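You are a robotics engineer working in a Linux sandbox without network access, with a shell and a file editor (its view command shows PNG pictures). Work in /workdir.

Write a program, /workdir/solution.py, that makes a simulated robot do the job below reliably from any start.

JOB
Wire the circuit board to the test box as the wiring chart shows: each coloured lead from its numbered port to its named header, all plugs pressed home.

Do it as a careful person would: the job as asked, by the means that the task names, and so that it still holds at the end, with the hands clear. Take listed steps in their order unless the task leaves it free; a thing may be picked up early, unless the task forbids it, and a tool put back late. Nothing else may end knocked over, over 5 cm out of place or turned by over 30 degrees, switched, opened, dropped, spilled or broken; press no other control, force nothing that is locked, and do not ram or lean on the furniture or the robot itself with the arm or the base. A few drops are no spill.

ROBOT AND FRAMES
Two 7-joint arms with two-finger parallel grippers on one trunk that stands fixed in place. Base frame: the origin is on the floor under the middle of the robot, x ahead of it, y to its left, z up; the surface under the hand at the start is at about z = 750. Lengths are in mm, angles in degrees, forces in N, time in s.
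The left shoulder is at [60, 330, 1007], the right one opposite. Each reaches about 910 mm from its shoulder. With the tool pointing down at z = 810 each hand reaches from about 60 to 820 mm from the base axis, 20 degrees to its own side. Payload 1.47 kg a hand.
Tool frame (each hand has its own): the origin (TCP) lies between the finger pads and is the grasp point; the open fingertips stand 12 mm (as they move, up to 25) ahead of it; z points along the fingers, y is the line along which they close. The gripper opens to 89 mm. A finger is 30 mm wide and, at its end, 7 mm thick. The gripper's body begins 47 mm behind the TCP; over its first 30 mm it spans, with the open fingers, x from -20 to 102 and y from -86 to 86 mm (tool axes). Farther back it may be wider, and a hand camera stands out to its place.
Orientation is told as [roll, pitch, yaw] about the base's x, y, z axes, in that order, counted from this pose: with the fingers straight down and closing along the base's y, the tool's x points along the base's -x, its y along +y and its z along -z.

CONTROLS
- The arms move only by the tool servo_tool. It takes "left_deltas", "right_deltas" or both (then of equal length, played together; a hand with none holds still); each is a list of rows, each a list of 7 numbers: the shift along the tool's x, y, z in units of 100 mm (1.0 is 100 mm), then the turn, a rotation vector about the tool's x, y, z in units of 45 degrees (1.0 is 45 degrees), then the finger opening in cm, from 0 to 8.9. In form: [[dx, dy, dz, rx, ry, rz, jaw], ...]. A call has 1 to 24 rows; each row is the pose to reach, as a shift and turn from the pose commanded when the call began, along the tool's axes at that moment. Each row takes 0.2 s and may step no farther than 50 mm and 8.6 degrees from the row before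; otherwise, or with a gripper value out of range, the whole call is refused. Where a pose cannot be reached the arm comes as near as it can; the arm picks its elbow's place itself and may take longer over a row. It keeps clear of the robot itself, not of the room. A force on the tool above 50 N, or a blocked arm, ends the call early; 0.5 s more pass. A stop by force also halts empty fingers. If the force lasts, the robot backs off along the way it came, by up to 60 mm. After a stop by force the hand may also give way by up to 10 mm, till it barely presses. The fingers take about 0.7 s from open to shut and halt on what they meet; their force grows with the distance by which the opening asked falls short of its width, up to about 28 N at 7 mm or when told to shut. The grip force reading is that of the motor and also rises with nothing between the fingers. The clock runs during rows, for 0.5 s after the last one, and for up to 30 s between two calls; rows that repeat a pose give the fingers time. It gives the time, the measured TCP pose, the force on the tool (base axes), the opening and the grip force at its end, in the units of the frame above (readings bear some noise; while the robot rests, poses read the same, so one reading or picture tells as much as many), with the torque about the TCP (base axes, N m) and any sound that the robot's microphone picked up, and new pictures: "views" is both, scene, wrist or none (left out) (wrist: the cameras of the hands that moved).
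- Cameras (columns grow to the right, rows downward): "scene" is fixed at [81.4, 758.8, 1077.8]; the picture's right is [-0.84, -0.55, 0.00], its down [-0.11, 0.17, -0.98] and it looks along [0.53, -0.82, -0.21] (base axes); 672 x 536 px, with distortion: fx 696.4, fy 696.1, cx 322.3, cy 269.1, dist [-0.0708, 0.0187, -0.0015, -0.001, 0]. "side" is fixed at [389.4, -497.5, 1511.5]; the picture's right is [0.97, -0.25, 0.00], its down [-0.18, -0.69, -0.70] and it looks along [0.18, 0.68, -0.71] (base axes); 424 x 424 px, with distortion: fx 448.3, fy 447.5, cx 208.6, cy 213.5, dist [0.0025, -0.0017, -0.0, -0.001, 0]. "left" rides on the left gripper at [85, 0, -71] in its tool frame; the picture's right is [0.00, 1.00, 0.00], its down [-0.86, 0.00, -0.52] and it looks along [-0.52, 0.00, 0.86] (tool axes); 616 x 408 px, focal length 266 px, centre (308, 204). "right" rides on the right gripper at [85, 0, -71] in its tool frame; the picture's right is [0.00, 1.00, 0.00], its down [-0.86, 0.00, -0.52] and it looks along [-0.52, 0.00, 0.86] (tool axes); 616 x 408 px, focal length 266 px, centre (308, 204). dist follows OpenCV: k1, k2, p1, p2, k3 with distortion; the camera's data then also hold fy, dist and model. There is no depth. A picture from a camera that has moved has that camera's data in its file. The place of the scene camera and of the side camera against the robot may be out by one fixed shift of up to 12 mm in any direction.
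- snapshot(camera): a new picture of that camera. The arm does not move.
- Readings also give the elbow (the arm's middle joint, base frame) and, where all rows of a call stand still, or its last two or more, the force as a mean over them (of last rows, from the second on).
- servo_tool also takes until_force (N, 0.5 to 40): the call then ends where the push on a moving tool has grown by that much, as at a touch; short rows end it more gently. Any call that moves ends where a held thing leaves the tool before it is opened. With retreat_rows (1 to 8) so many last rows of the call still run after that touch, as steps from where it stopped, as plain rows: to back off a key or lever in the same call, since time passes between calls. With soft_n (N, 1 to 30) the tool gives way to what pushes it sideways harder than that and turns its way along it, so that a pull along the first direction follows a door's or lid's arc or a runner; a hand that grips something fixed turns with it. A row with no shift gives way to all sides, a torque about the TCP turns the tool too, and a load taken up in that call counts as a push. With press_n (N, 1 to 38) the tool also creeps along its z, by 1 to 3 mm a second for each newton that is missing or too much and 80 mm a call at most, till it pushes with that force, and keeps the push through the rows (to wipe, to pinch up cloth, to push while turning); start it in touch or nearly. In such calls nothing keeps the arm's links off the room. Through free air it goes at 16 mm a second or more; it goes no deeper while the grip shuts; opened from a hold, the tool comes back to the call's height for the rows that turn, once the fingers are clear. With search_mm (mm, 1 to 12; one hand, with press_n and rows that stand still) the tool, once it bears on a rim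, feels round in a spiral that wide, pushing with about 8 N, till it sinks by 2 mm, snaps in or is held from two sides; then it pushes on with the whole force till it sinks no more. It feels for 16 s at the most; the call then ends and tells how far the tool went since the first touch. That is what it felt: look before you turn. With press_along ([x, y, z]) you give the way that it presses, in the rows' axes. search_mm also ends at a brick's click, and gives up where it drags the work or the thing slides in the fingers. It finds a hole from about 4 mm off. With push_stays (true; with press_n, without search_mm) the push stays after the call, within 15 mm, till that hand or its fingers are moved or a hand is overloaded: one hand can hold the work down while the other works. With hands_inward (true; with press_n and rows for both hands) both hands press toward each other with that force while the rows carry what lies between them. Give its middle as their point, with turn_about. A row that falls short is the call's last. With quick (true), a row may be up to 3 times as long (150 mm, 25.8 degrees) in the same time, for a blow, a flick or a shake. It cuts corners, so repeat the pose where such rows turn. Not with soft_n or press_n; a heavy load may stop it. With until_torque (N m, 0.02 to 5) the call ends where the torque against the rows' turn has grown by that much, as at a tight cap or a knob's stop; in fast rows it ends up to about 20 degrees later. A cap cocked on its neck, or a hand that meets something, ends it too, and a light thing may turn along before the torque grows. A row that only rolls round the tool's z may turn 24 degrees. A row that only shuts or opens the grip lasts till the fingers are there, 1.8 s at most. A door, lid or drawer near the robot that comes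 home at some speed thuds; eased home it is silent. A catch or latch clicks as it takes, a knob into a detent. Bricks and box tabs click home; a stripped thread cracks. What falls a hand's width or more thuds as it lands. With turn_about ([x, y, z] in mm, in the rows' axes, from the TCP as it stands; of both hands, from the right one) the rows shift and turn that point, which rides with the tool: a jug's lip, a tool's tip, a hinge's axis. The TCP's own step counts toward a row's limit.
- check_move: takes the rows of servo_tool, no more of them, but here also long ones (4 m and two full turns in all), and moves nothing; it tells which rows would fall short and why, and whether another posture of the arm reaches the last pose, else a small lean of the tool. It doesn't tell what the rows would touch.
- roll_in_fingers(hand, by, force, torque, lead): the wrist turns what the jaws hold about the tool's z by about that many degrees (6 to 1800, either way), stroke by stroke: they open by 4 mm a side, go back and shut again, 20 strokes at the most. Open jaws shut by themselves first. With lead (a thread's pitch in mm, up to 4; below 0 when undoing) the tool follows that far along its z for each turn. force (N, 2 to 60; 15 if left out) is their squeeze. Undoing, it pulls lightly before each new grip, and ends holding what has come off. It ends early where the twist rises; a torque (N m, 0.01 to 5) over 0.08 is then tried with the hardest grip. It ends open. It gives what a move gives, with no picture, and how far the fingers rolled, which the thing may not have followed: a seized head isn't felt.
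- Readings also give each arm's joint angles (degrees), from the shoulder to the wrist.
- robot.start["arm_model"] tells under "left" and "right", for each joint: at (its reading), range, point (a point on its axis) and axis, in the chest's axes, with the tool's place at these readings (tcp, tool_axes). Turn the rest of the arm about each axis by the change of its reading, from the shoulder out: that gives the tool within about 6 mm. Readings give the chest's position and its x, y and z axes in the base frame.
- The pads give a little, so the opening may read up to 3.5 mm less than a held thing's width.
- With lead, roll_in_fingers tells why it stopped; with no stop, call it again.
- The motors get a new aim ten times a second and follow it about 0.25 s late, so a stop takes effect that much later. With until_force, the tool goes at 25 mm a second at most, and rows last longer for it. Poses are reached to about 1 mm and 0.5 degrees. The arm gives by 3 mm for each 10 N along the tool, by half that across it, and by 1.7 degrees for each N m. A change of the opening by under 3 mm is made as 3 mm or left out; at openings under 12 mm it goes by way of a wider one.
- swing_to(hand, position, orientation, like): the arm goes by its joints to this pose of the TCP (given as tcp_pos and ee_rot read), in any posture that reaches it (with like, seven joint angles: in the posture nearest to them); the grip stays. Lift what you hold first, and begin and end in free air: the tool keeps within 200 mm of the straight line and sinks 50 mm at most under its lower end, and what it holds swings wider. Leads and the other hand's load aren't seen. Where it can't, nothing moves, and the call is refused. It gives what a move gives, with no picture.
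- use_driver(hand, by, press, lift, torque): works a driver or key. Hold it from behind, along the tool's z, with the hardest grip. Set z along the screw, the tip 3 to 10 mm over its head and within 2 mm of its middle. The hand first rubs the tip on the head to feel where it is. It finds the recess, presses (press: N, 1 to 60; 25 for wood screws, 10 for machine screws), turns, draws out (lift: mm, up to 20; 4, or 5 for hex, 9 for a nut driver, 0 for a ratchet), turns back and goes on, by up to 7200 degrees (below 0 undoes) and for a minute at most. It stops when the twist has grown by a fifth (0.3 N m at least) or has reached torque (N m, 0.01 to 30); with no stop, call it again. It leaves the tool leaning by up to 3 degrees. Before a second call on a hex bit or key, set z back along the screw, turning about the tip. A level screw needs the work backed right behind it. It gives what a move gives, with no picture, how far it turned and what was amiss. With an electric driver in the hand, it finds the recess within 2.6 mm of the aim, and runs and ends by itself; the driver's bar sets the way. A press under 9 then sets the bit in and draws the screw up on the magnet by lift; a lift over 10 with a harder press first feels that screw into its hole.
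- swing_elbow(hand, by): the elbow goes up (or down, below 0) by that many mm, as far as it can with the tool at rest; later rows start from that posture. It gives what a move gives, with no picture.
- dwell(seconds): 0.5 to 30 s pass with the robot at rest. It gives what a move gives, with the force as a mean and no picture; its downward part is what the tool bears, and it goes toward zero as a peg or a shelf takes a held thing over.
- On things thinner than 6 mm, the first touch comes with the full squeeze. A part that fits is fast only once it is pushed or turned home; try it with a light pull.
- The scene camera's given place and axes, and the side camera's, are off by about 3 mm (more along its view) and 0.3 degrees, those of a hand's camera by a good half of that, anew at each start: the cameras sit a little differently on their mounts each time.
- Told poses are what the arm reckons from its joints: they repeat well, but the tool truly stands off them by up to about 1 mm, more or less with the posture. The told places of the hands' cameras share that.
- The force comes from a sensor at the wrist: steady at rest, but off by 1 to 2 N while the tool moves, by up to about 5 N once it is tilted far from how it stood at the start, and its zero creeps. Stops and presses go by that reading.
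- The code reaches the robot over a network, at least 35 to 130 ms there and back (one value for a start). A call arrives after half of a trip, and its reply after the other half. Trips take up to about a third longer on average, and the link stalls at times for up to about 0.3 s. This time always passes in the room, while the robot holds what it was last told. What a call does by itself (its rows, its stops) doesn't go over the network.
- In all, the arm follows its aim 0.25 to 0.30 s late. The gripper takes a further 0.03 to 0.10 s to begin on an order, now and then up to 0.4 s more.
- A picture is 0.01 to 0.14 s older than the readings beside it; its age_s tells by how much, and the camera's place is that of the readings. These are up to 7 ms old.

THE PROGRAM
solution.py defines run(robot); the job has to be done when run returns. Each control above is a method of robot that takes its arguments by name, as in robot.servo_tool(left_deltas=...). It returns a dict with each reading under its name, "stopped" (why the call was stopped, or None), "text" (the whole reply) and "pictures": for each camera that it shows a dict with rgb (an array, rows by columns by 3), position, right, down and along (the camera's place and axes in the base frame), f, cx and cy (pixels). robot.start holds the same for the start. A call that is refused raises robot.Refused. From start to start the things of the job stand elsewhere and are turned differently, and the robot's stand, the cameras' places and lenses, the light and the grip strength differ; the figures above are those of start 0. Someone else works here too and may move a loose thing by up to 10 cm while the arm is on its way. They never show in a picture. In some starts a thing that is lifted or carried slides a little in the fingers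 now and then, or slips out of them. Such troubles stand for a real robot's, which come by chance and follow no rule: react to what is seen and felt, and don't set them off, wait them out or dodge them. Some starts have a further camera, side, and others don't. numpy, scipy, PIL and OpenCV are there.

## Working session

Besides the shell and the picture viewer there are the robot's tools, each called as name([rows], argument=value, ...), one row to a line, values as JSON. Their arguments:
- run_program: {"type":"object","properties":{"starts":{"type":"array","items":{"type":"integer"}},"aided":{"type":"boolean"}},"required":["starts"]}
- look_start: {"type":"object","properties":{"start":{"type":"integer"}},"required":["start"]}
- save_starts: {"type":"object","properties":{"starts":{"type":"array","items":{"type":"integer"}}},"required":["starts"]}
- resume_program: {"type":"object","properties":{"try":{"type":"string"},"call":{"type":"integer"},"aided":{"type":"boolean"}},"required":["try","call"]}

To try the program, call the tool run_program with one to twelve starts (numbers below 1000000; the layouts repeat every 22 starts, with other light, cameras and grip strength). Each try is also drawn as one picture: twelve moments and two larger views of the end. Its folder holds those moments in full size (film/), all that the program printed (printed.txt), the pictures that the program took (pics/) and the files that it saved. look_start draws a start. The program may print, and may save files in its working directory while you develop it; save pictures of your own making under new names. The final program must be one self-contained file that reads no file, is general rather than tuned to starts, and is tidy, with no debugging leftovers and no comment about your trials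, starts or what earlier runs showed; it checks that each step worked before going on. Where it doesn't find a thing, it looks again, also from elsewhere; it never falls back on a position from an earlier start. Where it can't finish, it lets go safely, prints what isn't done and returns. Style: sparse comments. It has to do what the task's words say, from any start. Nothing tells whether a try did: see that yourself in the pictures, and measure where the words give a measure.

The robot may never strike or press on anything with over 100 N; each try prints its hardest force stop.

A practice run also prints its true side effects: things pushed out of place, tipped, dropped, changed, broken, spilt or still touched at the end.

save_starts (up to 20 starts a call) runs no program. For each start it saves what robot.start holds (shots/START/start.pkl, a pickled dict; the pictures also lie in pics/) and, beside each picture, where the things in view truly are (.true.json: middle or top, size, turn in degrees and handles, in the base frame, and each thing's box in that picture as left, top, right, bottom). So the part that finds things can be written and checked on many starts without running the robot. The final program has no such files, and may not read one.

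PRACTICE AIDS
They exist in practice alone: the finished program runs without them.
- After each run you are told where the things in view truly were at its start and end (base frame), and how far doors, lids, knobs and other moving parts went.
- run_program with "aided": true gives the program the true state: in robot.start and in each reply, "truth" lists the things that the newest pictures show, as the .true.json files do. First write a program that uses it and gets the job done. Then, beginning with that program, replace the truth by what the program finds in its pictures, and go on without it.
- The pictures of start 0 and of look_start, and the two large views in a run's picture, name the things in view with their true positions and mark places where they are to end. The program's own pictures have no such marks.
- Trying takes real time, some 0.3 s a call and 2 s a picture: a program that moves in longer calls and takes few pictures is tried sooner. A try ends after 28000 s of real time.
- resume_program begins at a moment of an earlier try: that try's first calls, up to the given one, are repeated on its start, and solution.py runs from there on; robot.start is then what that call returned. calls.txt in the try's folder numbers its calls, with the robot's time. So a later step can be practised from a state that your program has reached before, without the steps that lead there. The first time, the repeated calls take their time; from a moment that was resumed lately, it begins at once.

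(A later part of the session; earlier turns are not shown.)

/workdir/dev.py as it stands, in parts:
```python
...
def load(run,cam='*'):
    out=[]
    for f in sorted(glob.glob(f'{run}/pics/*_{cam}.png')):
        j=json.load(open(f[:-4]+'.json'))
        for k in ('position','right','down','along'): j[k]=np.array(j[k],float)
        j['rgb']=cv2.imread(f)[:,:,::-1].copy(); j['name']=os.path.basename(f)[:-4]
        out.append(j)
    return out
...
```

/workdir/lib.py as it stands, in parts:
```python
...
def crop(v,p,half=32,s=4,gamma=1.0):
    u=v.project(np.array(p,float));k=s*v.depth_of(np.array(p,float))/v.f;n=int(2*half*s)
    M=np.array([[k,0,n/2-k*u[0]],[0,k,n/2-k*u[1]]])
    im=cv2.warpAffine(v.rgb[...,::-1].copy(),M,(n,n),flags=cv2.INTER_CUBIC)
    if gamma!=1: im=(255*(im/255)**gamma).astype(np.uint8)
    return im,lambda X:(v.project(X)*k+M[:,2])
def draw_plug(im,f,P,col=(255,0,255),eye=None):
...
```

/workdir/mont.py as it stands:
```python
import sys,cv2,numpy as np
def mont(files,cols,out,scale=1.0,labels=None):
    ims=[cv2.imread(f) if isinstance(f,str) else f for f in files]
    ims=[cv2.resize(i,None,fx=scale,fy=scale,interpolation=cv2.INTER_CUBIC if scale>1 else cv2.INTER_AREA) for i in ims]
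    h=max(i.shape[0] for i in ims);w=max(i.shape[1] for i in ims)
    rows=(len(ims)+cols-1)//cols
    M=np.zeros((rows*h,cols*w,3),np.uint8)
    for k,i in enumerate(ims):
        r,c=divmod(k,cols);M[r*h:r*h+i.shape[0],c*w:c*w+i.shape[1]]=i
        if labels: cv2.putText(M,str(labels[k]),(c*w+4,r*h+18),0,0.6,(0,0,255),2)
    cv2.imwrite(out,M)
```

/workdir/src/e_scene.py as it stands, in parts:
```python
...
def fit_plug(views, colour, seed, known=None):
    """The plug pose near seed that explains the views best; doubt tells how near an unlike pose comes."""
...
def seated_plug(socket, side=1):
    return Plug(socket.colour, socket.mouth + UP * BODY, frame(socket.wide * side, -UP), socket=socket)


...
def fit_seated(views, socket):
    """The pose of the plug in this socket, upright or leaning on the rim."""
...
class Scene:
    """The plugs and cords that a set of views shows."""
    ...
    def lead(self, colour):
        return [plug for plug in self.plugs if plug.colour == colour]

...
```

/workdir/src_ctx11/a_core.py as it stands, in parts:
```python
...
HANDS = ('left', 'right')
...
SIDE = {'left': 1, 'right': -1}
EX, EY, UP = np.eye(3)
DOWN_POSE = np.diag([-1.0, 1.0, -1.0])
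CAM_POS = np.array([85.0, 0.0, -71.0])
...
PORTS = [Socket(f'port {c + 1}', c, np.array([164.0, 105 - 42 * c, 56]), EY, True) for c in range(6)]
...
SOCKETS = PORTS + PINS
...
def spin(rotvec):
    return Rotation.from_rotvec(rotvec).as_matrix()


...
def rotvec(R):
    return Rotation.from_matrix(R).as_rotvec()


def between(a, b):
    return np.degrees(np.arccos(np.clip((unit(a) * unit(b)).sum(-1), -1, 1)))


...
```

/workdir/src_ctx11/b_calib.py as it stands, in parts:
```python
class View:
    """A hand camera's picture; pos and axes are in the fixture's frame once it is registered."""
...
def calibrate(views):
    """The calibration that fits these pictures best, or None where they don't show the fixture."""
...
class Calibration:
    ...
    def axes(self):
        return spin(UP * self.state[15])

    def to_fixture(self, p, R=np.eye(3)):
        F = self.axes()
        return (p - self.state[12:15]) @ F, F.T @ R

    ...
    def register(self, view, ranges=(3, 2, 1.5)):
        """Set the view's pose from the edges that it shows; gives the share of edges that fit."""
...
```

```bash
cd /workdir && cat runs/024_start109/pics/998_left.json; for s in 107 109 115; do echo; echo $s; ls runs/024_start$s/pics | grep png | sort -n | tail -42 | tr '\n' ' ' | sed 's/.png//g'; done; echo; for b in 019 021 022 023; do for d in runs/${b}_*; do tail -1 $d/calls.txt | cut -d' ' -f2; done | tr '\n' ' '; echo; done; cat lib.py | head -60; cat t22.py; sed -n 100,416p src/e_scene.py
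```

```text
{"position": [613.6, 18.6, 963.4], "right": [-0.2575, 0.9663, -0.0026], "down": [0.6342, 0.171, 0.754], "along": [0.7291, 0.1926, -0.6569], "f": 265.7, "cx": 308.0, "cy": 204.0, "age_s": 0.022}
107
2035_right 2036_left 2036_right 2039_left 2039_right 2042_left 2049_left 2049_right 2050_left 2050_right 2051_left 2051_right 2052_left 2052_right 2056_left 2056_right 2065_left 2065_right 2080_left 2080_right 2092_left 2092_right 2093_left 2093_right 2094_left 2094_right 2095_left 2095_right 2096_left 2096_right 2099_left 2102_left 2102_right 2103_left 2103_right 2104_left 2104_right 2105_left 2105_right 2109_left 2109_right 2112_left 
109
991_left 991_right 993_left 994_right 998_left 998_right 1009_left 1009_right 1010_left 1010_right 1011_left 1011_right 1012_left 1012_right 1015_left 1015_right 1027_left 1027_right 1028_left 1028_right 1029_left 1029_right 1030_left 1030_right 1033_left 1033_right 1047_left 1047_right 1048_left 1048_right 1049_left 1049_right 1050_left 1050_right 1053_left 1053_right 1054_left 1054_right 1055_left 1055_right 1056_left 1056_right 
115
867_left 867_right 874_left 874_right 880_left 880_right 890_left 890_right 901_left 901_right 914_left 914_right 915_left 915_right 916_left 916_right 917_left 917_right 922_left 922_right 923_left 923_right 924_left 924_right 925_left 925_right 926_left 926_right 927_left 927_right 928_left 928_right 929_left 929_right 932_left 932_right 933_left 933_right 934_left 934_right 935_left 935_right 
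3480.4 3018.6 2691.7 2104.9 2349.2 3507.0 1815.9 2105.6 2546.6 1974.0 1982.2 2557.4 
2812.9 2780.5 2609.4 4299.4 2124.9 3840.2 2166.0 1881.7 2308.6 3323.2 2810.5 2651.3 
269.2 
2861.8 2229.7 2594.0 3744.3 2682.0 3101.5 2100.7 5667.8 3121.9 1868.8 2402.6 2039.3 
import glob,pickle,json,os,sys,time
for _f in sorted(glob.glob('/workdir/src/*.py')): exec(compile(open(_f).read(),_f,'exec'))
from mont import mont
np.set_printoptions(precision=2,suppress=True,linewidth=200)
_idx={}
def pic_index(run):
    if run not in _idx:
        L=[]
        for f in glob.glob(f'{run}/pics/*_left.json')+glob.glob(f'{run}/pics/*_right.json'):
            L.append((int(os.path.basename(f).split('_')[0]),np.array(json.load(open(f))['position'],float),f[:-5]+'.png'))
        _idx[run]=sorted(L,key=lambda x:x[0])
    return _idx[run]
def pic_file(run,tag,pos):
    n=int(tag.split('_')[0]);c=[x for x in pic_index(run) if norm(x[1]-pos)<0.051]
    if len(c)>1:
        same=[k for k,_,_,r in calls(run) for p in r['pictures'].values() if norm(np.array(p['position'])-pos)<0.051]
        if n in same and len(same)==len(c): return c[same.index(n)][2]
    return c[-1][2]
def stream(f):
    out=[]
    with open(f,'rb') as o:
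        while True:
            try: out.append(pickle.load(o))
            except EOFError: return out
_calls={}
def calls(run):
    if run not in _calls: _calls[run]=stream(run+'/calls.pkl')
    return _calls[run]
def mkview(run,d):
    v=View.__new__(View);v.__dict__.update(d);v.labels=None;v.evidence={};v.path=pic_file(run,d['file'],d['told_pos']);v.rgb=cv2.imread(v.path)[:,:,::-1].copy();return v
def kept(run,tag=None): return [k for k in stream(run+'/keep.pkl') if tag is None or k[0]==tag]
def survey_run(i): return sorted(glob.glob(f'/workdir/runs/00[789]_start{i}'))[0]
def first_survey(i):
    run=survey_run(i);d=kept(run,'survey')[0][2];c=Calibration();c.state=d['state']
    return [mkview(run,v) for v in d['views']],c
def truth(i,c):
    T={}
    for s in (i,i+22):
      for f in glob.glob(f'/workdir/shots/{s}/pics/*.true.json'):
        j=json.load(open(f)); j=j if isinstance(j,list) else j.get('things',j)
        for t in j:
            if 'plug' in t['name']: T[t['name'],tuple(t['centre'])]=t
    return [(COLOURS.index(t['name'].split()[0]),c.to_fixture(np.array(t['centre'],float))[0],t) for t in T.values()]
def crop(v,p,half=32,s=4,gamma=1.0):
    u=v.project(np.array(p,float));k=s*v.depth_of(np.array(p,float))/v.f;n=int(2*half*s)
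    M=np.array([[k,0,n/2-k*u[0]],[0,k,n/2-k*u[1]]])
    im=cv2.warpAffine(v.rgb[...,::-1].copy(),M,(n,n),flags=cv2.INTER_CUBIC)
    if gamma!=1: im=(255*(im/255)**gamma).astype(np.uint8)
    return im,lambda X:(v.project(X)*k+M[:,2])
def draw_plug(im,f,P,col=(255,0,255),eye=None):
    for b in plug_boxes(P.colour):
        C=corners(b)@P.axes.T+P.pos;u=(f(C)*4).round().astype(int)
        for i in range(8):
            for k in(1,2,4):
                if i&k: continue
                if eye is not None:
                    e=(eye-P.pos)@P.axes;vis=[(e[a]>b[1,a]) if CORNERS[i][a] else (e[a]<b[0,a]) for a in range(3) if 4>>a!=k]
                    if not any(vis): continue
                cv2.line(im,tuple(u[i]),tuple(u[i|k]),col,1,cv2.LINE_AA,2)
    return im
from lib import *
out=[]
for a in sys.argv[1:]:
    r,n,s=a.split(':');run=rn(r);d=item(run,'scene',int(n));S=[x for x in SOCKETS if x.name==s.replace('_',' ')][0]
    V=[mkview(run,v) for v in d['views']];P=seated_plug(S)
    V=sorted(V,key=lambda v:-abs(between(v.pos-P.pos,UP)))[:5]
    for v in V:
        im,f=crop(v,P.pos-UP*4,24,6,.8);out.append(draw_plug(im,f,P,eye=v.pos))
mont(out,5,'v/a.png')
    half = body_half(colour)
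    nose = [[-3, 3 - half[1], BODY], [3, half[1] - 3, BODY + NOSE]]
    return np.array([[-half, half], nose, [[-2.5, -2.5, -BODY - RELIEF], [2.5, 2.5, -BODY]]])


def skin(box, pitch):
    points = lattice(box, pitch)
    return points[box_distance(points, box[None])[:, 0] > -1e-6]


@functools.cache
def plug_skin(colour):
    return np.concatenate([skin(box, 0.7) for box in plug_boxes(colour)])


@dataclass(eq=False)
class Plug:
    colour: int
    pos: np.ndarray
    axes: np.ndarray
    fit: float = 0.0
    gain: float = 0.0
    doubt: float = 0.0
    socket: Socket = None

    @property
    def pose(self):
        return self.pos, self.axes

    def solid(self):
        return plug_skin(self.colour) @ self.axes.T + self.pos

    def distance(self, points):
        return box_distance((points - self.pos) @ self.axes, plug_boxes(self.colour)).min(-1)

    def along(self, distance):
        return self.pos + self.axes[:, 2] * distance


def box_edges(box, count):
    middle, half = box.mean(0), (box[1] - box[0]) / 2
    rows = []
    for axis, s1, s2 in itertools.product(range(3), (1, -1), (1, -1)):
        along, n1, n2 = np.roll(np.eye(3), -axis, 0) * [[1], [s1], [s2]]
        rows += [[middle + half * (along * t + n1 + n2), along, n1, n2]
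                 for t in np.linspace(-1, 1, 2 * count + 1)[1::2]]
    return np.float32(rows).transpose(1, 0, 2)


def box_faces(box, count):
    """Points on a box's faces, their normals and the area that each stands for."""
    middle, half = box.mean(0), (box[1] - box[0]) / 2
    spots = np.linspace(-1, 1, 2 * count + 1)[1::2]
    points, normals, areas = [], [], []
    for axis, side, a, b in itertools.product(range(3), (1, -1), spots, spots):
        normal, e1, e2 = np.roll(np.eye(3), -axis, 0)
        points.append(middle + half * (normal * side + e1 * a + e2 * b))
        normals.append(normal * side)
        areas.append(4 * (half @ e1) * (half @ e2) / count ** 2)
    return np.array(points), np.array(normals), np.array(areas)


def crosses(box, start, end):
    """Whether the segments from start to end pass through the box."""
    slabs = (box[0] - start) / (end - start + 1e-9), (box[1] - start) / (end - start + 1e-9)
    near, far = np.minimum(*slabs).max(-1), np.maximum(*slabs).min(-1)
    return (near < far) & (far > 0.02) & (near < 1)


def sinking(points):
    """How deep each point lies in the table or fixture, and the way out."""
    offset = points[..., None, :] - SOLIDS.mean(1)
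    gap = np.abs(offset) - (SOLIDS[:, 1] - SOLIDS[:, 0]) / 2
    part = gap.max(-1).argmin(-1)[..., None, None]
    gap, offset = (np.take_along_axis(a, part, -2)[..., 0, :] for a in (gap, offset))
    return np.maximum(-gap.max(-1), 0), np.eye(3)[gap.argmax(-1)] * np.sign(offset)


class Patches:
    """What several views show round one place, resampled to one scale and stacked for batched lookups."""

    def __init__(self, views, colour, middle, scale=1.4, layers=lying_layers):
        self.size = size = int(76 * scale)
        self.boxes = plug_boxes(colour)
        self.hull = np.concatenate([corners(self.boxes[0]), corners(self.boxes[1])[1::2]])
        regions, pictures, matrices, cameras, weights = [], [], [], [], []
        for view in views:
            depth, uv = view.depth_of(middle), view.project(middle)
            if depth < 40 or (uv < -10).any() or (uv > np.array(view.rgb.shape[1::-1]) + 10).any():
                continue
            classify(view)
            zoom = scale * depth / view.f
            M = np.diag([zoom, zoom, 1.0])
            M[:2, 2] = size / 2 - zoom * uv
            patch = np.dstack([cv2.warpAffine(layer.astype(np.float32), M[:2], (size, size))
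                               for layer in layers(view, colour)])
            patch[[0, -1]] = patch[:, [0, -1]] = 0
            K = np.array([[view.f, 0, view.centre[0]], [0, view.f, view.centre[1]], [0, 0, 1]])
            regions.append(patch[..., :4])
            pictures.append(patch[..., 4:])
            matrices.append(M @ K @ view.axes.T)
            cameras.append(view.pos)
            weights.append(min(2.5, 300 / depth))
        self.count = len(cameras)
        if self.count:
            self.regions, self.pictures = np.concatenate(regions), np.concatenate(pictures)
            self.pictures[..., :3] = np.sqrt(self.pictures[..., :3] + 10)
            self.soft = self.regions.copy()
            self.soft[..., 0] = cv2.GaussianBlur(self.regions[..., 0], (0, 0), scale * 0.9)
            self.matrices, self.cameras = np.float32(matrices), np.float32(cameras)
            self.weights = np.array(weights)[:, None, None]

    def pixels(self, points):
        """Stacked pixel and depth for points whose first axis runs over the views."""
        rays = points.reshape(len(points), -1, 3).astype(np.float32) - self.cameras[:, None]
        local = rays @ self.matrices.transpose(0, 2, 1)
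        uv = np.clip(local[..., :2] / local[..., 2:], 0, self.size - 1)
        uv[..., 1] += np.arange(self.count)[:, None] * self.size
        shape = (self.count, *points.shape[1:-1])
        return uv.reshape(*shape, 2), local[..., 2].reshape(shape)

    def look(self, points, pos, axes, image):
        """Evidence, brightness, visibility and bareness at plug points, for each view and pose."""
        uv, depth = self.pixels((points @ axes.transpose(0, 2, 1) + pos[:, None])[None])
        values = sample(image, uv)
        values[..., 2] = values[..., 2] > depth - 4
        return values * values[..., 2:3]

    def eyes(self, pos, axes):
        return np.einsum('vhi,hij->vhj', self.cameras[:, None] - pos, axes)[:, :, None].astype(np.float32)

    @staticmethod
    def edges(edges, eye):
        """Per edge point: on how many visible faces it lies, its outward normal across the ray, its length seen."""
        points, along, n1, n2 = edges
        faces = (((eye - points) * n1).sum(-1) > 0).astype(int) + (((eye - points) * n2).sum(-1) > 0)
        normal = np.cross(unit(eye - points), along)
        length = norm(normal)
        normal *= (np.where((normal * (n1 + n2)).sum(-1) < 0, -1, 1) / (length + 1e-6))[..., None]
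        return faces, normal, length

    def shift(self, pos, axes, points, normal, weight, push, hold):
        """One least-squares step of each pose; hold(pos, axes) gives further rows, weights and pushes."""
        J = np.concatenate([normal, np.cross(points, normal) / 12], -1)
        seen = [np.moveaxis(a, 0, 1).reshape(len(pos), -1, *a.shape[3:]) for a in (J, weight * self.weights, push)]
        J, weight, push = (np.concatenate(pair, 1) for pair in zip(seen, hold(pos, axes)))
        Jt = (J * weight[..., None]).transpose(0, 2, 1)
        step = np.linalg.solve(Jt @ J + 0.4 * np.eye(6), Jt @ push[..., None])[..., 0]
        return pos + np.einsum('hij,hj->hi', axes, step[:, :3]), axes @ spin(step[:, 3:] / 12)

    def resting(self, pos, axes):
        depth, out = sinking(self.hull @ axes.transpose(0, 2, 1) + pos[:, None])
        out = out @ axes
        return np.concatenate([out, np.cross(self.hull, out) / 12], -1), (depth > 0) * 6.0, np.minimum(depth, 3)

    def settle(self, pos, axes, strides, nosed=True, hold=None):
        """Move the bodies until their outlines lie on the colour's border."""
        edges = box_edges(self.boxes[0], 2)
        for stride in strides:
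            values, eye = self.look(edges[0], pos, axes, self.soft), self.eyes(pos, axes)
            faces, normal, length = self.edges(edges, eye)
            weight = (faces == 1) * length * values[..., 2]
            if nosed:
                weight *= ~crosses(self.boxes[1] + [[-1], [1]], edges[0], eye)
            pos, axes = self.shift(pos, axes, edges[0], normal, weight, values[..., 0] * stride,
                                   hold or self.resting)
        return pos, axes

    def polish(self, pos, axes, reaches, hold=None):
        """Move the plugs onto the nearest sharp edges; also gives how strong these are."""
        body, nose = box_edges(self.boxes[0], 3), box_edges(self.boxes[1], 2)
        nose = nose[:, nose[0, :, 2] > BODY + 0.1]
        edges = np.concatenate([body, nose], 1)
        points, is_nose = edges[0], np.arange(edges.shape[1]) >= body.shape[1]
        for reach in reaches:
            eye = self.eyes(pos, axes)
            faces, normal, length = self.edges(edges, eye)
            covered = np.where(is_nose, crosses(self.boxes[0], points, eye) | (faces == 2),
                               crosses(self.boxes[1], points, eye) | crosses(self.boxes[2], points, eye))
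            steps = np.arange(-reach - 0.8, reach + 0.81, 0.4, dtype=np.float32)
            line = points[:, None] + normal[..., None, :] * steps[:, None]
            line = line.reshape(self.count, len(pos), -1, 3) @ axes.transpose(0, 2, 1) + pos[:, None]
            values = sample(self.pictures, self.pixels(line)[0]).reshape(*faces.shape, len(steps), 4)
            slope = norm(values[..., 4:, :3] - values[..., :-4, :3])
            near = slope * np.exp(-0.5 * (steps[2:-2] / reach) ** 2)
            sharp = (near / (near.max(-1, keepdims=True) + 1e-6)) ** 6 + 1e-9
            offset = (sharp * slope ** 2 * steps[2:-2]).sum(-1) / ((sharp * slope ** 2).sum(-1) + 1e-9)
            weight = (faces > 0) * ~covered * length * (values[..., 3].min(-1) > 0.5)
            weight *= self.look(points, pos, axes, self.regions)[..., 2]
            strength = np.minimum(slope[..., slope.shape[-1] // 2] / 2.5, 1)
            trust = np.minimum(near.max(-1) / 2, 1) ** 2 / (1 + (offset / (0.6 * reach)) ** 2)
            pos, axes = self.shift(pos, axes, points, normal, weight * trust, offset * 1.3, hold or self.resting)
        return pos, axes, ((strength - 0.3) * weight * self.weights).sum((0, 2))

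    def rate(self, pos, axes):
        """Per pose: the area of matching colour that it explains, and the share of its body that matches."""
        eye = self.eyes(pos, axes)
        parts = []
        for k, count in enumerate((5, 2, 2)):
            points, normals, areas = box_faces(self.boxes[k], count)
            area = np.maximum((unit(eye - points) * normals).sum(-1), 0) * areas * self.weights
            parts.append((area * ~crosses(self.boxes[0 if k else 1], points, eye),
                          self.look(points, pos, axes, self.regions)))
        (body, on_body), (nose, on_nose), (relief, on_relief) = parts
        explained = (body * on_body[..., 0]).sum((0, 2))
        dark = np.clip((0.8 - on_nose[..., 1]) * 5, -1, 1) * on_nose[..., 3] - np.maximum(on_nose[..., 0], 0)
        gain = explained + (nose * dark).sum((0, 2)) * 0.7 + (relief * (on_relief[..., 0] + 0.3)).sum((0, 2))
        tail = -UP * (BODY + RELIEF + np.array([[1.5], [4]]))
        gain += (self.look(tail, pos, axes, self.regions)[..., 0] * self.weights).sum((0, 2)) * 6
        sunk = sinking(self.hull @ axes.transpose(0, 2, 1) + pos[:, None])[0].max(1)
        gain -= np.maximum(sunk - 1, 0) * 12 * self.weights.sum()
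        return gain, explained / ((body * np.abs(on_body[..., 0])).sum((0, 2)) + 150)


SOLIDS = np.concatenate([[[[TABLE_EDGE, -500, -50], [500, 500, 0]]],
                         [[[*box[0, :2], -50], box[1]] for box in PART_BOXES[:4]]])
FLIPS = spin(np.array([[0, 0, 0], [np.pi, 0, 0], [np.pi / 2, 0, 0], [-np.pi / 2, 0, 0]]))
STARTS = np.array([turn(UP, yaw) @ turn(EY, tilt) @ turn(UP, roll)
                   for tilt, yaws, rolls in ((90, range(0, 180, 30), (0, 90)), (50, range(0, 360, 60), (0, 90)),
                                             (0, range(0, 180, 45), (0,)))
                   for yaw in yaws for roll in rolls])


def unlike(axes, other, degrees):
    return ((between(axes[:, :, 2], other[:, 2]) > degrees)
            | (np.abs(axes[:, :, 1] @ other[:, 1]) < math.cos(math.radians(degrees))))


def best_few(pos, axes, gain, count):
    chosen, gain = [], gain.copy()
    while len(chosen) < count and gain.max() > -np.inf:
        k = gain.argmax()
        chosen.append(k)
        gain[~unlike(axes, axes[k], 12) & (norm(pos - pos[k]) < 3)] = -np.inf
    return pos[chosen], axes[chosen]


def fit_plug(views, colour, seed, known=None):
    """The plug pose near seed that explains the views best; doubt tells how near an unlike pose comes."""
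    patches = Patches(views, colour, seed)
    if patches.count < 2:
        return None
    pos, axes = patches.settle(np.tile(seed, (len(STARTS), 1)), STARTS, (4, 4, 4, 3, 3), nosed=False)
    pos, axes = np.repeat(pos, 2, 0), (axes[:, None] @ FLIPS[:2]).reshape(-1, 3, 3)
    pos, axes = best_few(pos, axes, patches.rate(pos, axes)[0], 6)
    variants = np.concatenate([FLIPS, FLIPS[:2] @ turn(UP, 90)])
    pos, axes = np.repeat(pos, len(variants), 0), (axes[:, None] @ variants).reshape(-1, 3, 3)
    pos, axes = patches.settle(pos, axes, (3, 3, 3, 2, 2, 2, 1.5))
    pos, axes = best_few(pos, axes, patches.rate(pos, axes)[0], 7)
    if known:
        pos, axes = np.concatenate([pos, [known.pos]]), np.concatenate([axes, [known.axes]])
    pos, axes, sharpness = patches.polish(pos, axes, (2.4, 2, 1.6, 1.2, 1.2, 0.8))
    gain, fit = patches.rate(pos, axes)
    gain += 5 * sharpness
    k = gain.argmax()
    rival = max(gain[unlike(axes, axes[k], 30)], default=0)
    return Plug(colour, pos[k], axes[k], fit[k], gain[k] / patches.weights.sum(), rival / max(gain[k], 1))


def fit_held(views, colour, expected, tool, snug):
    """The pose of a plug in the fingers, near the expected one; snug tells that it lies flat between the pads."""
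    patches = Patches(views, colour, expected[0], 2.0, functools.partial(held_layers, views[0].hand))
    if not patches.count:
        return Plug(colour, *expected)
    closing = tool[1][:, 1]
    normal = np.round(closing @ expected[1] * 0.71)
    firm = 12.0 if snug else 0.3

    def hold(pos, axes):
        y, none = closing @ axes, np.zeros((len(pos), 3))
        fixed = np.tile(np.eye(6)[[3, 4, 5, 0, 1, 2, 3, 4, 5]], (len(pos), 1, 1))
        J = np.concatenate([np.c_[y, none][:, None], fixed], 1)
        push = np.c_[(tool[0] - pos) @ closing, np.cross(normal, y) * 12,
                     np.einsum('hi,hij->hj', expected[0] - pos, axes),
                     rotvec(axes.transpose(0, 2, 1) @ expected[1]) * 12]
        return J, np.tile(np.r_[firm / 3, firm * (1 - np.abs(normal)), [0.12] * 6], (len(pos), 1)), push

    tries = np.array(list(itertools.product((0, -7, 7), (0, -7, 7), (0, -0.5, 0.5))))
    pos, axes = expected[0] + tries[:, :2] @ tool[1][:, ::2].T, spin(closing * tries[:, 2:]) @ expected[1]
    pos, axes = patches.settle(pos, axes, (3, 3, 3, 2, 2, 1.5), hold=hold)
    pos, axes = best_few(pos, axes, patches.rate(pos, axes)[0], 5)
    pos, axes = np.concatenate([pos, [expected[0]]]), np.concatenate([axes, [expected[1]]])
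    pos, axes, sharpness = patches.polish(pos, axes, (2.4, 2, 1.6, 1.2, 1.2, 0.8), hold)
    gain, fit = patches.rate(pos, axes)
    gain = (gain + 8 * sharpness) / patches.weights.sum()
    k = (gain - 3 * norm(pos - expected[0]) - 0.6 * between(axes[:, :, 2], expected[1][:, 2])).argmax()
    return Plug(colour, pos[k], axes[k], fit[k], gain[k])


def lumps(points, count):
    """Middles of the thickest spots in a cloud of 2 mm cells."""
    if len(points) < 60:
        return []
    tree = cKDTree(points)
    probes = points[::max(1, len(points) // 2500)]
    bulk = tree.query_ball_point(probes, 7.5, return_length=True).astype(float)
    seeds = []
    while len(seeds) < count and bulk.max() > 75:
        seed = probes[bulk.argmax()]
        for _ in range(2):
            seed = points[tree.query_ball_point(seed, 11)].mean(0)
        seeds.append(seed)
        bulk[(norm(probes - seed) < 16) | (np.arange(len(bulk)) == bulk.argmax())] = 0
    return seeds


def seated_plug(socket, side=1):
    return Plug(socket.colour, socket.mouth + UP * BODY, frame(socket.wide * side, -UP), socket=socket)


def is_seated(plug, socket):
    offset = plug.pos - seated_plug(socket).pos
    return (norm(offset[:2]) < 5 and abs(offset[2]) < 3.6 and between(plug.axes[:, 2], -UP) < 19
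            and abs(plug.axes[:, 1] @ socket.wide) > 0.93)


def as_seated(seen, socket):
```

```bash
cd /workdir && sed -n 460,540p src/e_scene.py; sed -n 225,480p src/f_plan.py
```

```text
    return plugs


def unexplained(points, plugs, views):
    """Which points show their colour also where no plug's body lies on the line of sight."""
    keep = np.ones(len(points), bool)
    for plug in plugs:
        near = np.nonzero(norm(points - plug.pos) < 50)[0]
        local, body = (points[near] - plug.pos) @ plug.axes, plug_boxes(plug.colour)[0] + [[-1.5], [1.5]]
        votes = np.zeros(len(near))
        for view in views:
            eye = (view.pos - plug.pos) @ plug.axes
            shows = sample((view.labels == plug.colour).astype(np.uint8), view.project(points[near]))
            votes += shows * ~crosses(body, eye, eye + (local - eye) * 2)
        keep[near] &= (votes >= 2) & (box_distance(local, body[None])[:, 0] > 1.5)
    return keep


def centre_line(points, scores):
    """A cord's cloud thinned to points some 3 mm apart on its middle, without stray bits."""
    if len(points) < 10:
        return np.zeros((0, 3))
    tree = cKDTree(points)
    line = points[np.unique(np.floor(points / 3.5), axis=0, return_index=True)[1]]
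    for _ in range(2):
        distance, index = tree.query(line, min(48, len(points)))
        weight = np.exp(-0.5 * (distance / 3) ** 2) * scores[index] ** 2 + 1e-9
        line = (points[index] * weight[..., None]).sum(1) / weight.sum(1, keepdims=True)
    tree, free = cKDTree(line), np.ones(len(line), bool)
    for k in np.argsort(-weight.sum(1)):
        if free[k]:
            free[tree.query_ball_point(line[k], 2.6)] = False
            free[k] = True
    line = line[free]
    line = line[np.argsort(norm(line))[:500]]
    groups = csgraph.connected_components(links(line, 9))[1]
    return line[np.bincount(groups)[groups] >= 5]


def links(points, reach):
    i, j = cKDTree(points).query_pairs(reach, output_type='ndarray').T
    return csr_matrix((norm(points[i] - points[j]) + 1e-3, (i, j)), shape=(len(points),) * 2)


class Scene:
    """The plugs and cords that a set of views shows."""

    def __init__(self, views, seated, pressed):
        self.views = views
        points, colours, scores = carve(views, (-180, -370, 1), (260, 380, 200))
        self.plugs = [plug for c in range(6) for plug in
                      find_plugs(views, c, points[colours == c], [s for s in seated if s.colour == c], pressed)]
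        self.cords = []
        for c in range(6):
            keep = colours == c
            keep[keep] = unexplained(points[keep], self.lead(c), views)
            self.cords.append(centre_line(points[keep], scores[keep]))

    def lead(self, colour):
        return [plug for plug in self.plugs if plug.colour == colour]

    def cords_near(self, place, reach):
        points = np.concatenate(self.cords)
        colours = np.repeat(np.arange(6), [len(cord) for cord in self.cords])
        near = norm(points - place) < reach
        return points[near], colours[near]

    def top(self, start, end, without=None):
        """The height of the cords along a way."""
        points = np.concatenate([[[*end[:2], 60]]] + [cord for c, cord in enumerate(self.cords) if c != without])
        near = cKDTree(np.linspace(start[:2], end[:2], 12)).query(points[:, :2])[0] < 60
        return points[near, 2].max()

    def terrain(self, place, without=None):
        return Terrain([plug for plug in self.plugs if plug is not without], place, 200)

    def partner(self, plug):
        return next((other for other in self.scene.lead(plug.colour) if other is not plug), None)

    def anchor(self, plug):
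        """Where the plug's cord leads."""
        other = self.partner(plug)
        return other.along(-BODY - RELIEF) if other else np.array([100.0, 0, 40])

    def is_tied(self, plug):
        other = self.partner(plug)
        return bool(other and other.socket)

    def is_spread(self, plug):
        other = self.partner(plug)
        return bool(other and norm(other.pos - LANES[plug.colour]) < 70)

    def wants_spreading(self, plug):
        return not (self.is_tied(plug) or self.is_spread(plug) or plug.colour in self.lifted)

    def spreading(self, hand, plug, hang):
        """Stops that lift a loose lead clear of the others and trail its far end down into its lane; or none."""
        lane, here = LANES[plug.colour] * [1, 1, 0], self.rig.pose(hand)
        if not self.wants_spreading(plug) or SIDE[hand] * lane[1] < 0:
            return []
        inward = unit(PINS[plug.colour].mouth * [1, 1, 0] - lane)
        places = [lane + inward * short + UP * height for short, height in ((35, 395), (35, 300), (160, 165))]
        R = np.array([turn(UP, bearing) @ turn(EY, -lean) @ tool_pose(yaw) for yaw in range(0, 360, 30)
                      for lean, bearing in [(0, 0), *itertools.product((25, 50), (-50, 0, 50))]])
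        cost = (between(R[:, :, 2], -UP) / 50) ** 2 + norm(rotvec(R @ here[1].T)) * 0.4 + 0.6 * (R @ hang) @ inward
        cost += np.max([self.rig.reach_cost(hand, np.tile(p, (len(R), 1)), R) for p in places], 0)
        middle = np.concatenate([[here[0]], self.scene.cords[plug.colour]]).mean(0)
        for share in (0, 0.25, 0.5, 0.75):
            first = np.r_[(middle + (places[0] - middle) * share)[:2], places[0][2]]
            total = cost + self.rig.reach_cost(hand, np.tile(first, (len(R), 1)), R)
            if total.min() < 8:
                return [(p, R[total.argmin()]) for p in (first, *places)]
        return []

    def note_spread(self, plug):
        """Put the lead's far end into its lane in the scene."""
        colour, other = plug.colour, self.partner(plug)
        outward = (LANES[colour] - PINS[colour].mouth) * [1, 1, 0]
        self.scene.plugs = [p for p in self.scene.plugs if p is not other]
        self.scene.plugs.append(Plug(colour, LANES[colour], frame(np.cross(UP, outward), outward)))
        self.scene.cords[colour] = np.linspace(LANES[colour], PINS[colour].mouth + UP * 70, 60)
        self.sites, self.ready = {}, {}

    def site(self, socket, plug):
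        """The terrain and cords round a socket once this plug is lifted, and the cost of what lies on it."""
        if self.sites.get(socket, [None])[0] is not plug:
            terrain = self.scene.terrain(socket.mouth, plug)
            cords, colours = self.scene.cords_near(socket.mouth, 220)
            cords = cords[colours != socket.colour]
            target = seated_plug(socket)
            local = (cords - socket.mouth) @ target.axes
            over = (np.abs(local[:, :2]) < body_half(socket.colour)[:2] + 1.5).all(1) & (local[:, 2] < 2)
            cost = min(5, (over * np.where(local[:, 2] > -14, 1.0, 0.15)).sum() * 0.9)
            if terrain.at(carried(skin(plug_boxes(socket.colour)[0], 3), target.pose), 1).max() > socket.mouth[2] + 1:
                cost = np.inf
            self.sites = {s: site for s, site in self.sites.items() if site[0] is plug}
            self.sites[socket] = plug, terrain, cords, cost + 7 * (socket.is_port and not self.is_tied(plug))
        return self.sites[socket][1:]

    def seat_cost(self, hand, plug, grips, target, hang, least_area=70):
        """Per grip, the cost of bringing the plug to the target; hang is where the cord leaves the hand (tool axes)."""
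        terrain, cords, cost = self.site(target.socket, plug)
        cost = cost + slip_cost(grips.area) + (grips.angle() / 30) ** 2
        cost[(grips.area < least_area) | (grips.angle() > 62)] = np.inf
        p, R = chain(target.pose, grips.pose)
        for width in np.unique(grips.width):
            ok = np.isfinite(cost) & (grips.width == width)
            if ok.any():
                cost[ok] += finger_cost(terrain, (p[ok], R[ok]), width, width + 7)
                cost[ok] += hand_cost(terrain, cords, (p[ok], R[ok]), width + 7)
        ok = np.isfinite(cost)
        if ok.any():
            cost[ok] += np.maximum(*(self.rig.reach_cost(hand, p[ok] + UP * lift, R[ok]) for lift in (0, 70)))
        onward = ((self.anchor(plug) if self.is_tied(plug) else LANES[plug.colour]) - target.pos) * [1, 1, 0]
        taut = 0.4 + self.is_tied(plug) * ramp((norm(onward) - 170) / 60)
        return cost + taut * (1 - (R @ np.broadcast_to(hang, p.shape)[..., None])[..., 0] @ unit(onward))

    def seats(self, hand, plug, grips, hang):
        """The best way to seat the plug from each grip."""
        best = [Seat(np.inf) for _ in range(len(grips))]
        for socket, side in itertools.product(self.free_sockets(plug.colour), (1, -1)):
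            target = seated_plug(socket, side)
            cost = self.seat_cost(hand, plug, grips, target, hang)
            best = [Seat(c, target) if c < seat.cost else seat for c, seat in zip(cost, best)]
        return best

    def hang(self, plug, R):
        """The side on which the cord will leave a hand that takes the plug where it lies."""
        cord = self.scene.cords[plug.colour] - plug.along(-BODY - RELIEF)
        return unit(cord[norm(cord) < 55].sum(0) @ R * [1, 1, 0]) * EX

    def readiness(self, hand, plug):
        """The cost of seating this plug from the best grip that a handover can give."""
        if (hand, plug) not in self.ready:
            axes = spin(EY * np.radians(np.arange(-30, 31, 10))[:, None])
            grips = Grips(plug.colour, -axes[:, :, 2] * TIP, axes)
            self.ready[hand, plug] = min(seat.cost for seat in self.seats(hand, plug, grips, -EX))
        return self.ready[hand, plug]

    def afterwards(self, plug):
        """The cost of seating this plug once it lies in the open."""
        if self.is_tied(plug):
            hand = HANDS[int(LANES[plug.colour, 1] < 0)]
            return min(self.readiness(OTHER[hand], plug) + 2.5, self.readiness(hand, plug) + 6, 14)
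        return min(*(self.readiness(hand, plug) + 2.5 for hand in HANDS), 14)

    def grasps(self, plug):
        """Per direction and kind, the grip that takes the plug best where it lies; with openings, rolls and costs."""
        terrain = self.scene.terrain(plug.pos, plug)
        cords, colours = self.scene.cords_near(plug.pos, 60)
        found = []
        for axis, roll in level_rolls(plug):
            grips, direction = grip_table(plug.colour, axis)
            p, R = chain((plug.pos, plug.axes @ turn(UP, roll)), grips.pose)
            width = grips.width[0]
            ends = carried(np.array([[x, y * width, TIP] for x in (-PAD, 0, PAD) for y in (-0.75, 0.75)]), (p, R))
            ok = (between(R[:, :, 2], -UP) < 56) & (terrain.room(ends, (0,))[:, 0] > 0.9)
            if not ok.any():
                continue
            grips, direction, pose = grips[ok], direction[ok], (p[ok], R[ok])
            openings = round(2 * np.abs(turn(UP, roll)[:, axis]) @ body_half(plug.colour)) + np.array([5, 8, 13])
            costs = np.array([finger_cost(terrain, pose, width, opening) + tight
                              + tangle_cost(cords, colours != plug.colour, plug, pose, width, opening)
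                              for opening, tight in zip(openings, (1.2, 0.3, 0))])
            cost = costs.min(0) + (between(pose[1][:, :, 2], -UP) / 35) ** 2 + ramp((105 - grips.area) / 60) ** 2 * 2.5
            cost += (1 + abs(roll) / 30) * (roll != 0)
            kinds = slip_cost(grips.area) + ramp(6 - grips.front), spare_cost(grips.rear), spare_cost(grips.front + 2)
            chosen = np.unique(np.concatenate([least_of_each(cost + kind, direction) for kind in kinds]))
            found += [(grips[k], openings[costs[:, k].argmin()], roll, cost[k]) for k in chosen]
        if not found:
            return None
        grips = Grips(plug.colour, [row[0].pos for row in found], [row[0].axes for row in found]).both_ways()
        openings, rolls, cost = np.repeat([row[1:] for row in found], 2, 0).T
        p, R = chain((plug.pos, plug.axes @ spin(UP * np.radians(rolls)[:, None])), grips.pose)
        cords = self.scene.cords_near(plug.pos, 220)[0]
        for opening in np.unique(openings):
            ok = openings == opening
            cost[ok] += hand_cost(terrain, cords, (p[ok], R[ok]), opening)
        ok = np.isfinite(cost)
        return (grips[ok], (p[ok], R[ok]), openings[ok], rolls[ok], cost[ok]) if ok.any() else None

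    def ways(self, hand, plug, grips, hang):
        """Per way of going on from these grips, its costs."""
        unspread = 3.0 * (self.wants_spreading(plug) and SIDE[hand] * LANES[plug.colour, 1] < 0)
        return {'direct': np.array([seat.cost for seat in self.seats(hand, plug, grips, hang)]) + unspread,
                'pass': self.readiness(OTHER[hand], plug) + 1.2 + spare_cost(grips.rear)
                + 1.5 * (grips.axes[:, 2, 0] < -0.3) + (grips.width == THICK),
                'pass twice': self.readiness(hand, plug) + 4.5 + spare_cost(grips.front + 2),
                'shift': np.full(len(grips), 6 + self.afterwards(plug))}

    def reach_cost(self, hand, p, R):
        return np.maximum(*(self.rig.reach_cost(hand, p - R[:, :, 2] * back, R) for back in (0, 70)))

    def picks(self, plug):
        """Ways to pick this plug, each with the cost of getting it seated."""
        found = self.grasps(plug)
        if not found:
            return []
        grips, (p, R), openings, rolls, cost = found
        cost = cost + ramp((plug.doubt - 0.75) * 5) * 2 + ramp((0.7 - plug.fit) * 4) * 2
        cost += self.setbacks.cost(Pick, plug, p, R)
        picks = []
        for hand in HANDS:
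            reach = self.reach_cost(hand, p, R)
            for way, onward in self.ways(hand, plug, grips, self.hang(plug, R)).items():
                total = cost + reach + onward
                k = total.argmin()
                if np.isfinite(total[k]):
                    picks.append(Pick(total[k], hand, plug, grips[k], openings[k], way, rolls[k]))
        return sorted(picks, key=lambda pick: pick.cost)

    def tugs(self, colour, plug):
        """Ways to draw a plug that is out of reach, or out of sight (None), into the open by its cord."""
        cord = self.scene.cords[colour]
        if len(cord) < 5:
            return []
        known = plug or next(iter(self.scene.lead(colour)), None)
        start = known.along(-BODY - RELIEF) if known else cord[norm(cord - cord.mean(0)).argmax()]
        along, unseen, tangents = trace(cord, start)
        left, tangents = (along, -tangents) if plug else (np.maximum(CORD_LENGTH - along, 30), tangents)
        own = np.where((norm(tangents) > 0) & (along > 12), np.abs(left - 30) / 35 + unseen / 15, np.inf)
        rows = []
        for k, (tilt, yaw), depth in itertools.product(np.argsort(own)[:40], APPROACHES, (0.4, 4, 9)):
            z = turn(UP, yaw) @ turn(EY, tilt) @ -UP
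            if np.isfinite(own[k]) and abs(z @ tangents[k]) < 0.8:
                R = frame(np.cross(z, tangents[k]), z)
                rows += [(k, cord[k] + z * (depth - TIP), R @ flip, own[k] + (tilt / 35) ** 2 + 0.15 * (9 - depth))
                         for flip in (np.eye(3), HALF_TURN)]
        if not rows:
            return []
        spots, p, R, cost = (np.array(column) for column in zip(*rows))
        terrain = Terrain(self.scene.plugs, p.mean(0), 330)
        cords, colours = self.scene.cords_near(p.mean(0), 300)
        cost += finger_cost(terrain, (p, R), 2 * CORD, self.CORD_OPENING)
        order = np.argsort(cost)[:min(240, np.isfinite(cost).sum())]
        if not len(order):
            return []
        spots, p, R, cost = spots[order], p[order], R[order], cost[order]
        local = carried(cords, inverse((p, R)))
        inside = ramp((TIP + 1 - local[..., 2]) / 4) * (np.abs(local[..., 0]) < PAD) * (local[..., 2] > -40)
        held = (inside * (np.abs(local[..., 1]) < 5) * (colours == colour)).sum(1)
        caught = (inside * (np.abs(local[..., 1]) < self.CORD_OPENING / 2 + 8) * (colours != colour)).sum(1)
        cost += 3 * ramp(1 - held / 5) + np.minimum(caught, 6) * 0.7
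        cost += hand_cost(terrain, cords, (p, R), self.CORD_OPENING)
        target = plug or Plug(colour, cord[along.argmax()], np.eye(3))
        cost += self.setbacks.cost(Tug, target, p, R) + self.afterwards(target) + (4.0 if plug else 8.0)
        picks = []
        for hand in HANDS:
            total = cost + self.reach_cost(hand, p, R)
            k = total.argmin()
            if np.isfinite(total[k]):
                tangent = tangents[spots[k]]
                end = cord[spots[k]] + tangent * (min(left[spots[k]], 70) + BODY + RELIEF), frame(R[k][:, 1], tangent)
                grip = Grips(colour, *chain(inverse(end), (p[k], R[k])))
                picks.append(Tug(total[k], hand, target, grip, (p[k], R[k])))
        return picks

    def best(self):
        """The most promising next step, or None."""
        options = []
        for colour in range(6):
            lead = self.scene.lead(colour)
            for plug in lead:
                if not plug.socket:
                    picks = self.picks(plug)
                    options += picks
                    if not picks or picks[0].cost > self.afterwards(plug) + 5:
                        options += self.tugs(colour, plug)
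            if len(lead) < 2:
                options += self.tugs(colour, None)
        self.options = options  # dev
        return min(options, key=self.urgency, default=None)

    def urgency(self, option):
        """First ends go before second ones; of these, the shut-in ones and those by the box go first."""
        if not self.is_tied(option.plug):
            return option.cost
        shut_in = ramp((170 - abs(option.plug.pos[1])) / 60)
        return option.cost + 15 - LANES[option.plug.colour, 0] / 80 - 8 * shut_in

    def firming(self, plug):
        """How to press on a seated plug's back with the fingers on either side of its cord, or None."""
        leans = list(itertools.product(range(0, 360, 15), (0, -18, 18, -33, 33)))
        R = np.array([tool_pose(yaw) @ turn(EY, lean) for yaw, lean in leans])
        edge = -np.sign(R[:, 2, 0].round(2))[:, None] * (PAD - 1) * R[:, :, 0]
        p = plug.along(-BODY) - R[:, :, 2] * TIP - edge
        terrain, (cords, colours) = self.scene.terrain(plug.pos, plug), self.scene.cords_near(plug.pos, 220)
        cost = (finger_cost(terrain, (p, R), 8, self.FIRM_OPENING)
                + hand_cost(terrain, cords, (p, R), self.FIRM_OPENING)
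                + tangle_cost(cords, colours != plug.colour, plug, (p, R), 8, self.FIRM_OPENING)
                + (np.array(leans)[:, 1] / 30) ** 2 + 0.6 * (1 - np.abs(R[:, :, 1] @ plug.axes[:, 1])))
```

```bash
cd /workdir && export OMP_NUM_THREADS=1 OPENBLAS_NUM_THREADS=1 && cat > fin.py <<'E'
from lib import *
def fview(run,n,hand):
    rd={}
    P={}
    for h in HANDS:
        f=f'{run}/pics/{n:03d}_{h}.json'
        if not os.path.exists(f):
            j=None;p=np.array([400,SIDE[h]*800.,1100]);R=DOWN_POSE
        else:
            j=json.load(open(f));C=np.stack([j[k] for k in('right','down','along')],1)
            T=np.array([[0,1,0],[-.857,0,-.515],[-.515,0,.857]]).T
            R=spin(rotvec(C@T.T));p=np.array(j['position'])-R@CAM_POS
        P[h]=j
        rd[h+'_tcp_pos']=p;rd[h+'_ee_rot']=Rotation.from_matrix(R@DOWN_POSE.T).as_euler('xyz',degrees=True)
        rd[h+'_gripper_width']=32.;rd[h+'_elbow']=np.array([150,SIDE[h]*500.,1250])
    j=P[hand];j['rgb']=cv2.imread(f'{run}/pics/{n:03d}_{hand}.png')[:,:,::-1].copy()
    v=View(j,hand,rd);v.n=n;return v
def fviews(run,ns): return [fview(run,n,h) for n in ns for h in HANDS if os.path.exists(f'{run}/pics/{n:03d}_{h}.json')]
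def fcal(run,ns):
    V=fviews(run,ns);c=calibrate(V[:4])
    for _ in range(2):
        for v in V: v.share=c.register(v)
    return c,V
def nums(run): return sorted({int(os.path.basename(f).split('_')[0]) for f in glob.glob(run+'/pics/*_left.png')+glob.glob(run+'/pics/*_right.png')})
E
cat > u1.py <<'E'
from fin import *
run='runs/024_start109';out=[]
for ns in([1027,1028,1029,1030],[1047,1048,1049,1050],[1053,1054,1055,1056]):
    c,V=fcal(run,ns);print([round(v.share,2) for v in V])
    S=PORTS[3];sc=Scene(V,SOCKETS,set(SOCKETS));seen=fit_seated(V,S);print(seen.pos-seated_plug(S).pos,between(seen.axes[:,2],-UP),seen.fit,[(p.socket and p.socket.name,p.pos,p.fit,p.doubt) for p in sc.lead(3)])
    for s in SOCKETS:
        q=fit_seated(V,s);print('   ',s.name,q.pos-seated_plug(s).pos,round(q.fit,2))
    q=fit_plug(V,3,c.to_fixture(np.array([729,60,812.]))[0]);print('free',q.pos,q.axes[:,2],q.fit,q.gain)
    P=seated_plug(S)
    for v in V[:8]:
        if ns[0]==1047 or ns[0]==1053:
            im,f=crop(v,P.pos-UP*4,36,4,1.0);out.append(draw_plug(im,f,P,eye=v.pos))
mont(out,4,'v/a.png')
E
time python u1.py
```

```text
[np.float64(0.62), np.float64(0.77), np.float64(0.72), np.float64(0.87), np.float64(0.53), np.float64(0.6), np.float64(0.46), np.float64(0.72)]
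[ 0.58  1.59 -0.16] 3.87381979166246 0.27519697328207315 [('port 4', array([164., -21.,  67.]), 0.0, 2.2), ('SERIAL', array([-56. ,  55. ,  37.6]), 0.0, np.float64(0.04425178093851878))]
    port 1 [ 0.27  0.53 -0.81] 0.75
    port 2 [ 0.33  0.67 -0.9 ] 0.76
    port 3 [-0.37  2.23  1.28] 0.79
    port 4 [ 0.58  1.59 -0.16] 0.28
    port 5 [ 0.16 -0.13 -0.47] 0.94
    port 6 [ 0.09  0.07 -0.58] 0.88
    FAN [-0.17 -0.14  0.33] 0.83
    POWER [-0.61  0.14  0.12] 0.58
    USB [-0.24 -0.19  0.29] 0.78
    SERIAL [-0.34 -0.32 -0.31] 0.69
    CPU [-0.07 -0.33 -0.38] 0.91
    PANEL [-0.44  0.57  0.4 ] 0.85
free [165.77 -10.66  62.44] [-0.15  0.97 -0.17] 0.5016845673963596 100.89485091949128
[np.float64(0.6), np.float64(0.77), np.float64(0.76), np.float64(0.9), np.float64(0.64), np.float64(0.79), np.float64(0.53), np.float64(0.74)]
[0.59 2.24 0.94] 5.900548132043864 0.14837139139319797 [('port 4', array([164., -21.,  67.]), 0.0, 2.2), ('SERIAL', array([-56. ,  55. ,  37.6]), 0.0, np.float64(-0.1737964412572423))]
    port 1 [ 0.32  0.58 -0.74] 0.76
    port 2 [ 0.2   0.89 -1.19] 0.83
    port 3 [-0.44 -0.39 -0.91] 0.82
    port 4 [0.59 2.24 0.94] 0.15
    port 5 [-0.12 -0.33 -0.7 ] 0.93
    port 6 [ 0.13 -0.13 -1.22] 0.92
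    FAN [-0.1   0.12  0.24] 0.83
    POWER [ 0.02 -0.22  0.22] 0.62
    USB [0.07 0.07 0.01] 0.79
    SERIAL [-0.24  0.17 -0.38] 0.79
    CPU [ 0.22  0.   -0.36] 0.94
    PANEL [-0.4   0.06  0.24] 0.88
free [165.6  -10.09  61.23] [-0.16  0.97 -0.2 ] 0.4128939933146043 85.46304595446497
[np.float64(0.63), np.float64(0.75), np.float64(0.76), np.float64(0.85), np.float64(0.52), np.float64(0.63), np.float64(0.51), np.float64(0.7)]
[ 0.39  2.72 -0.09] 6.059958397710783 0.2705792825747266 [('port 4', array([164., -21.,  67.]), 0.0, 2.2), ('SERIAL', array([-56. ,  55. ,  37.6]), 0.0, np.float64(0.1499857075812253))]
    port 1 [ 0.28  0.34 -0.62] 0.74
    port 2 [ 0.3   0.39 -0.77] 0.79
    port 3 [-0.29 -0.13 -0.85] 0.79
    port 4 [ 0.39  2.72 -0.09] 0.27
    port 5 [ 0.15 -0.13 -0.24] 0.94
    port 6 [-0.01  0.06 -0.55] 0.87
    FAN [-0.23 -0.26  0.48] 0.83
    POWER [-0.59 -0.12  0.35] 0.62
    USB [-0.2  -0.31  0.44] 0.79
    SERIAL [-0.37 -0.23 -0.21] 0.69
    CPU [-0.11 -0.18 -0.49] 0.9
    PANEL [-0.47  0.39  0.25] 0.84
free [165.79 -11.79  63.72] [-0.34 -0.78 -0.52] 0.6028698382074937 88.11942213668151
real	0m22.072s
user	0m21.533s
sys	0m0.327s
```

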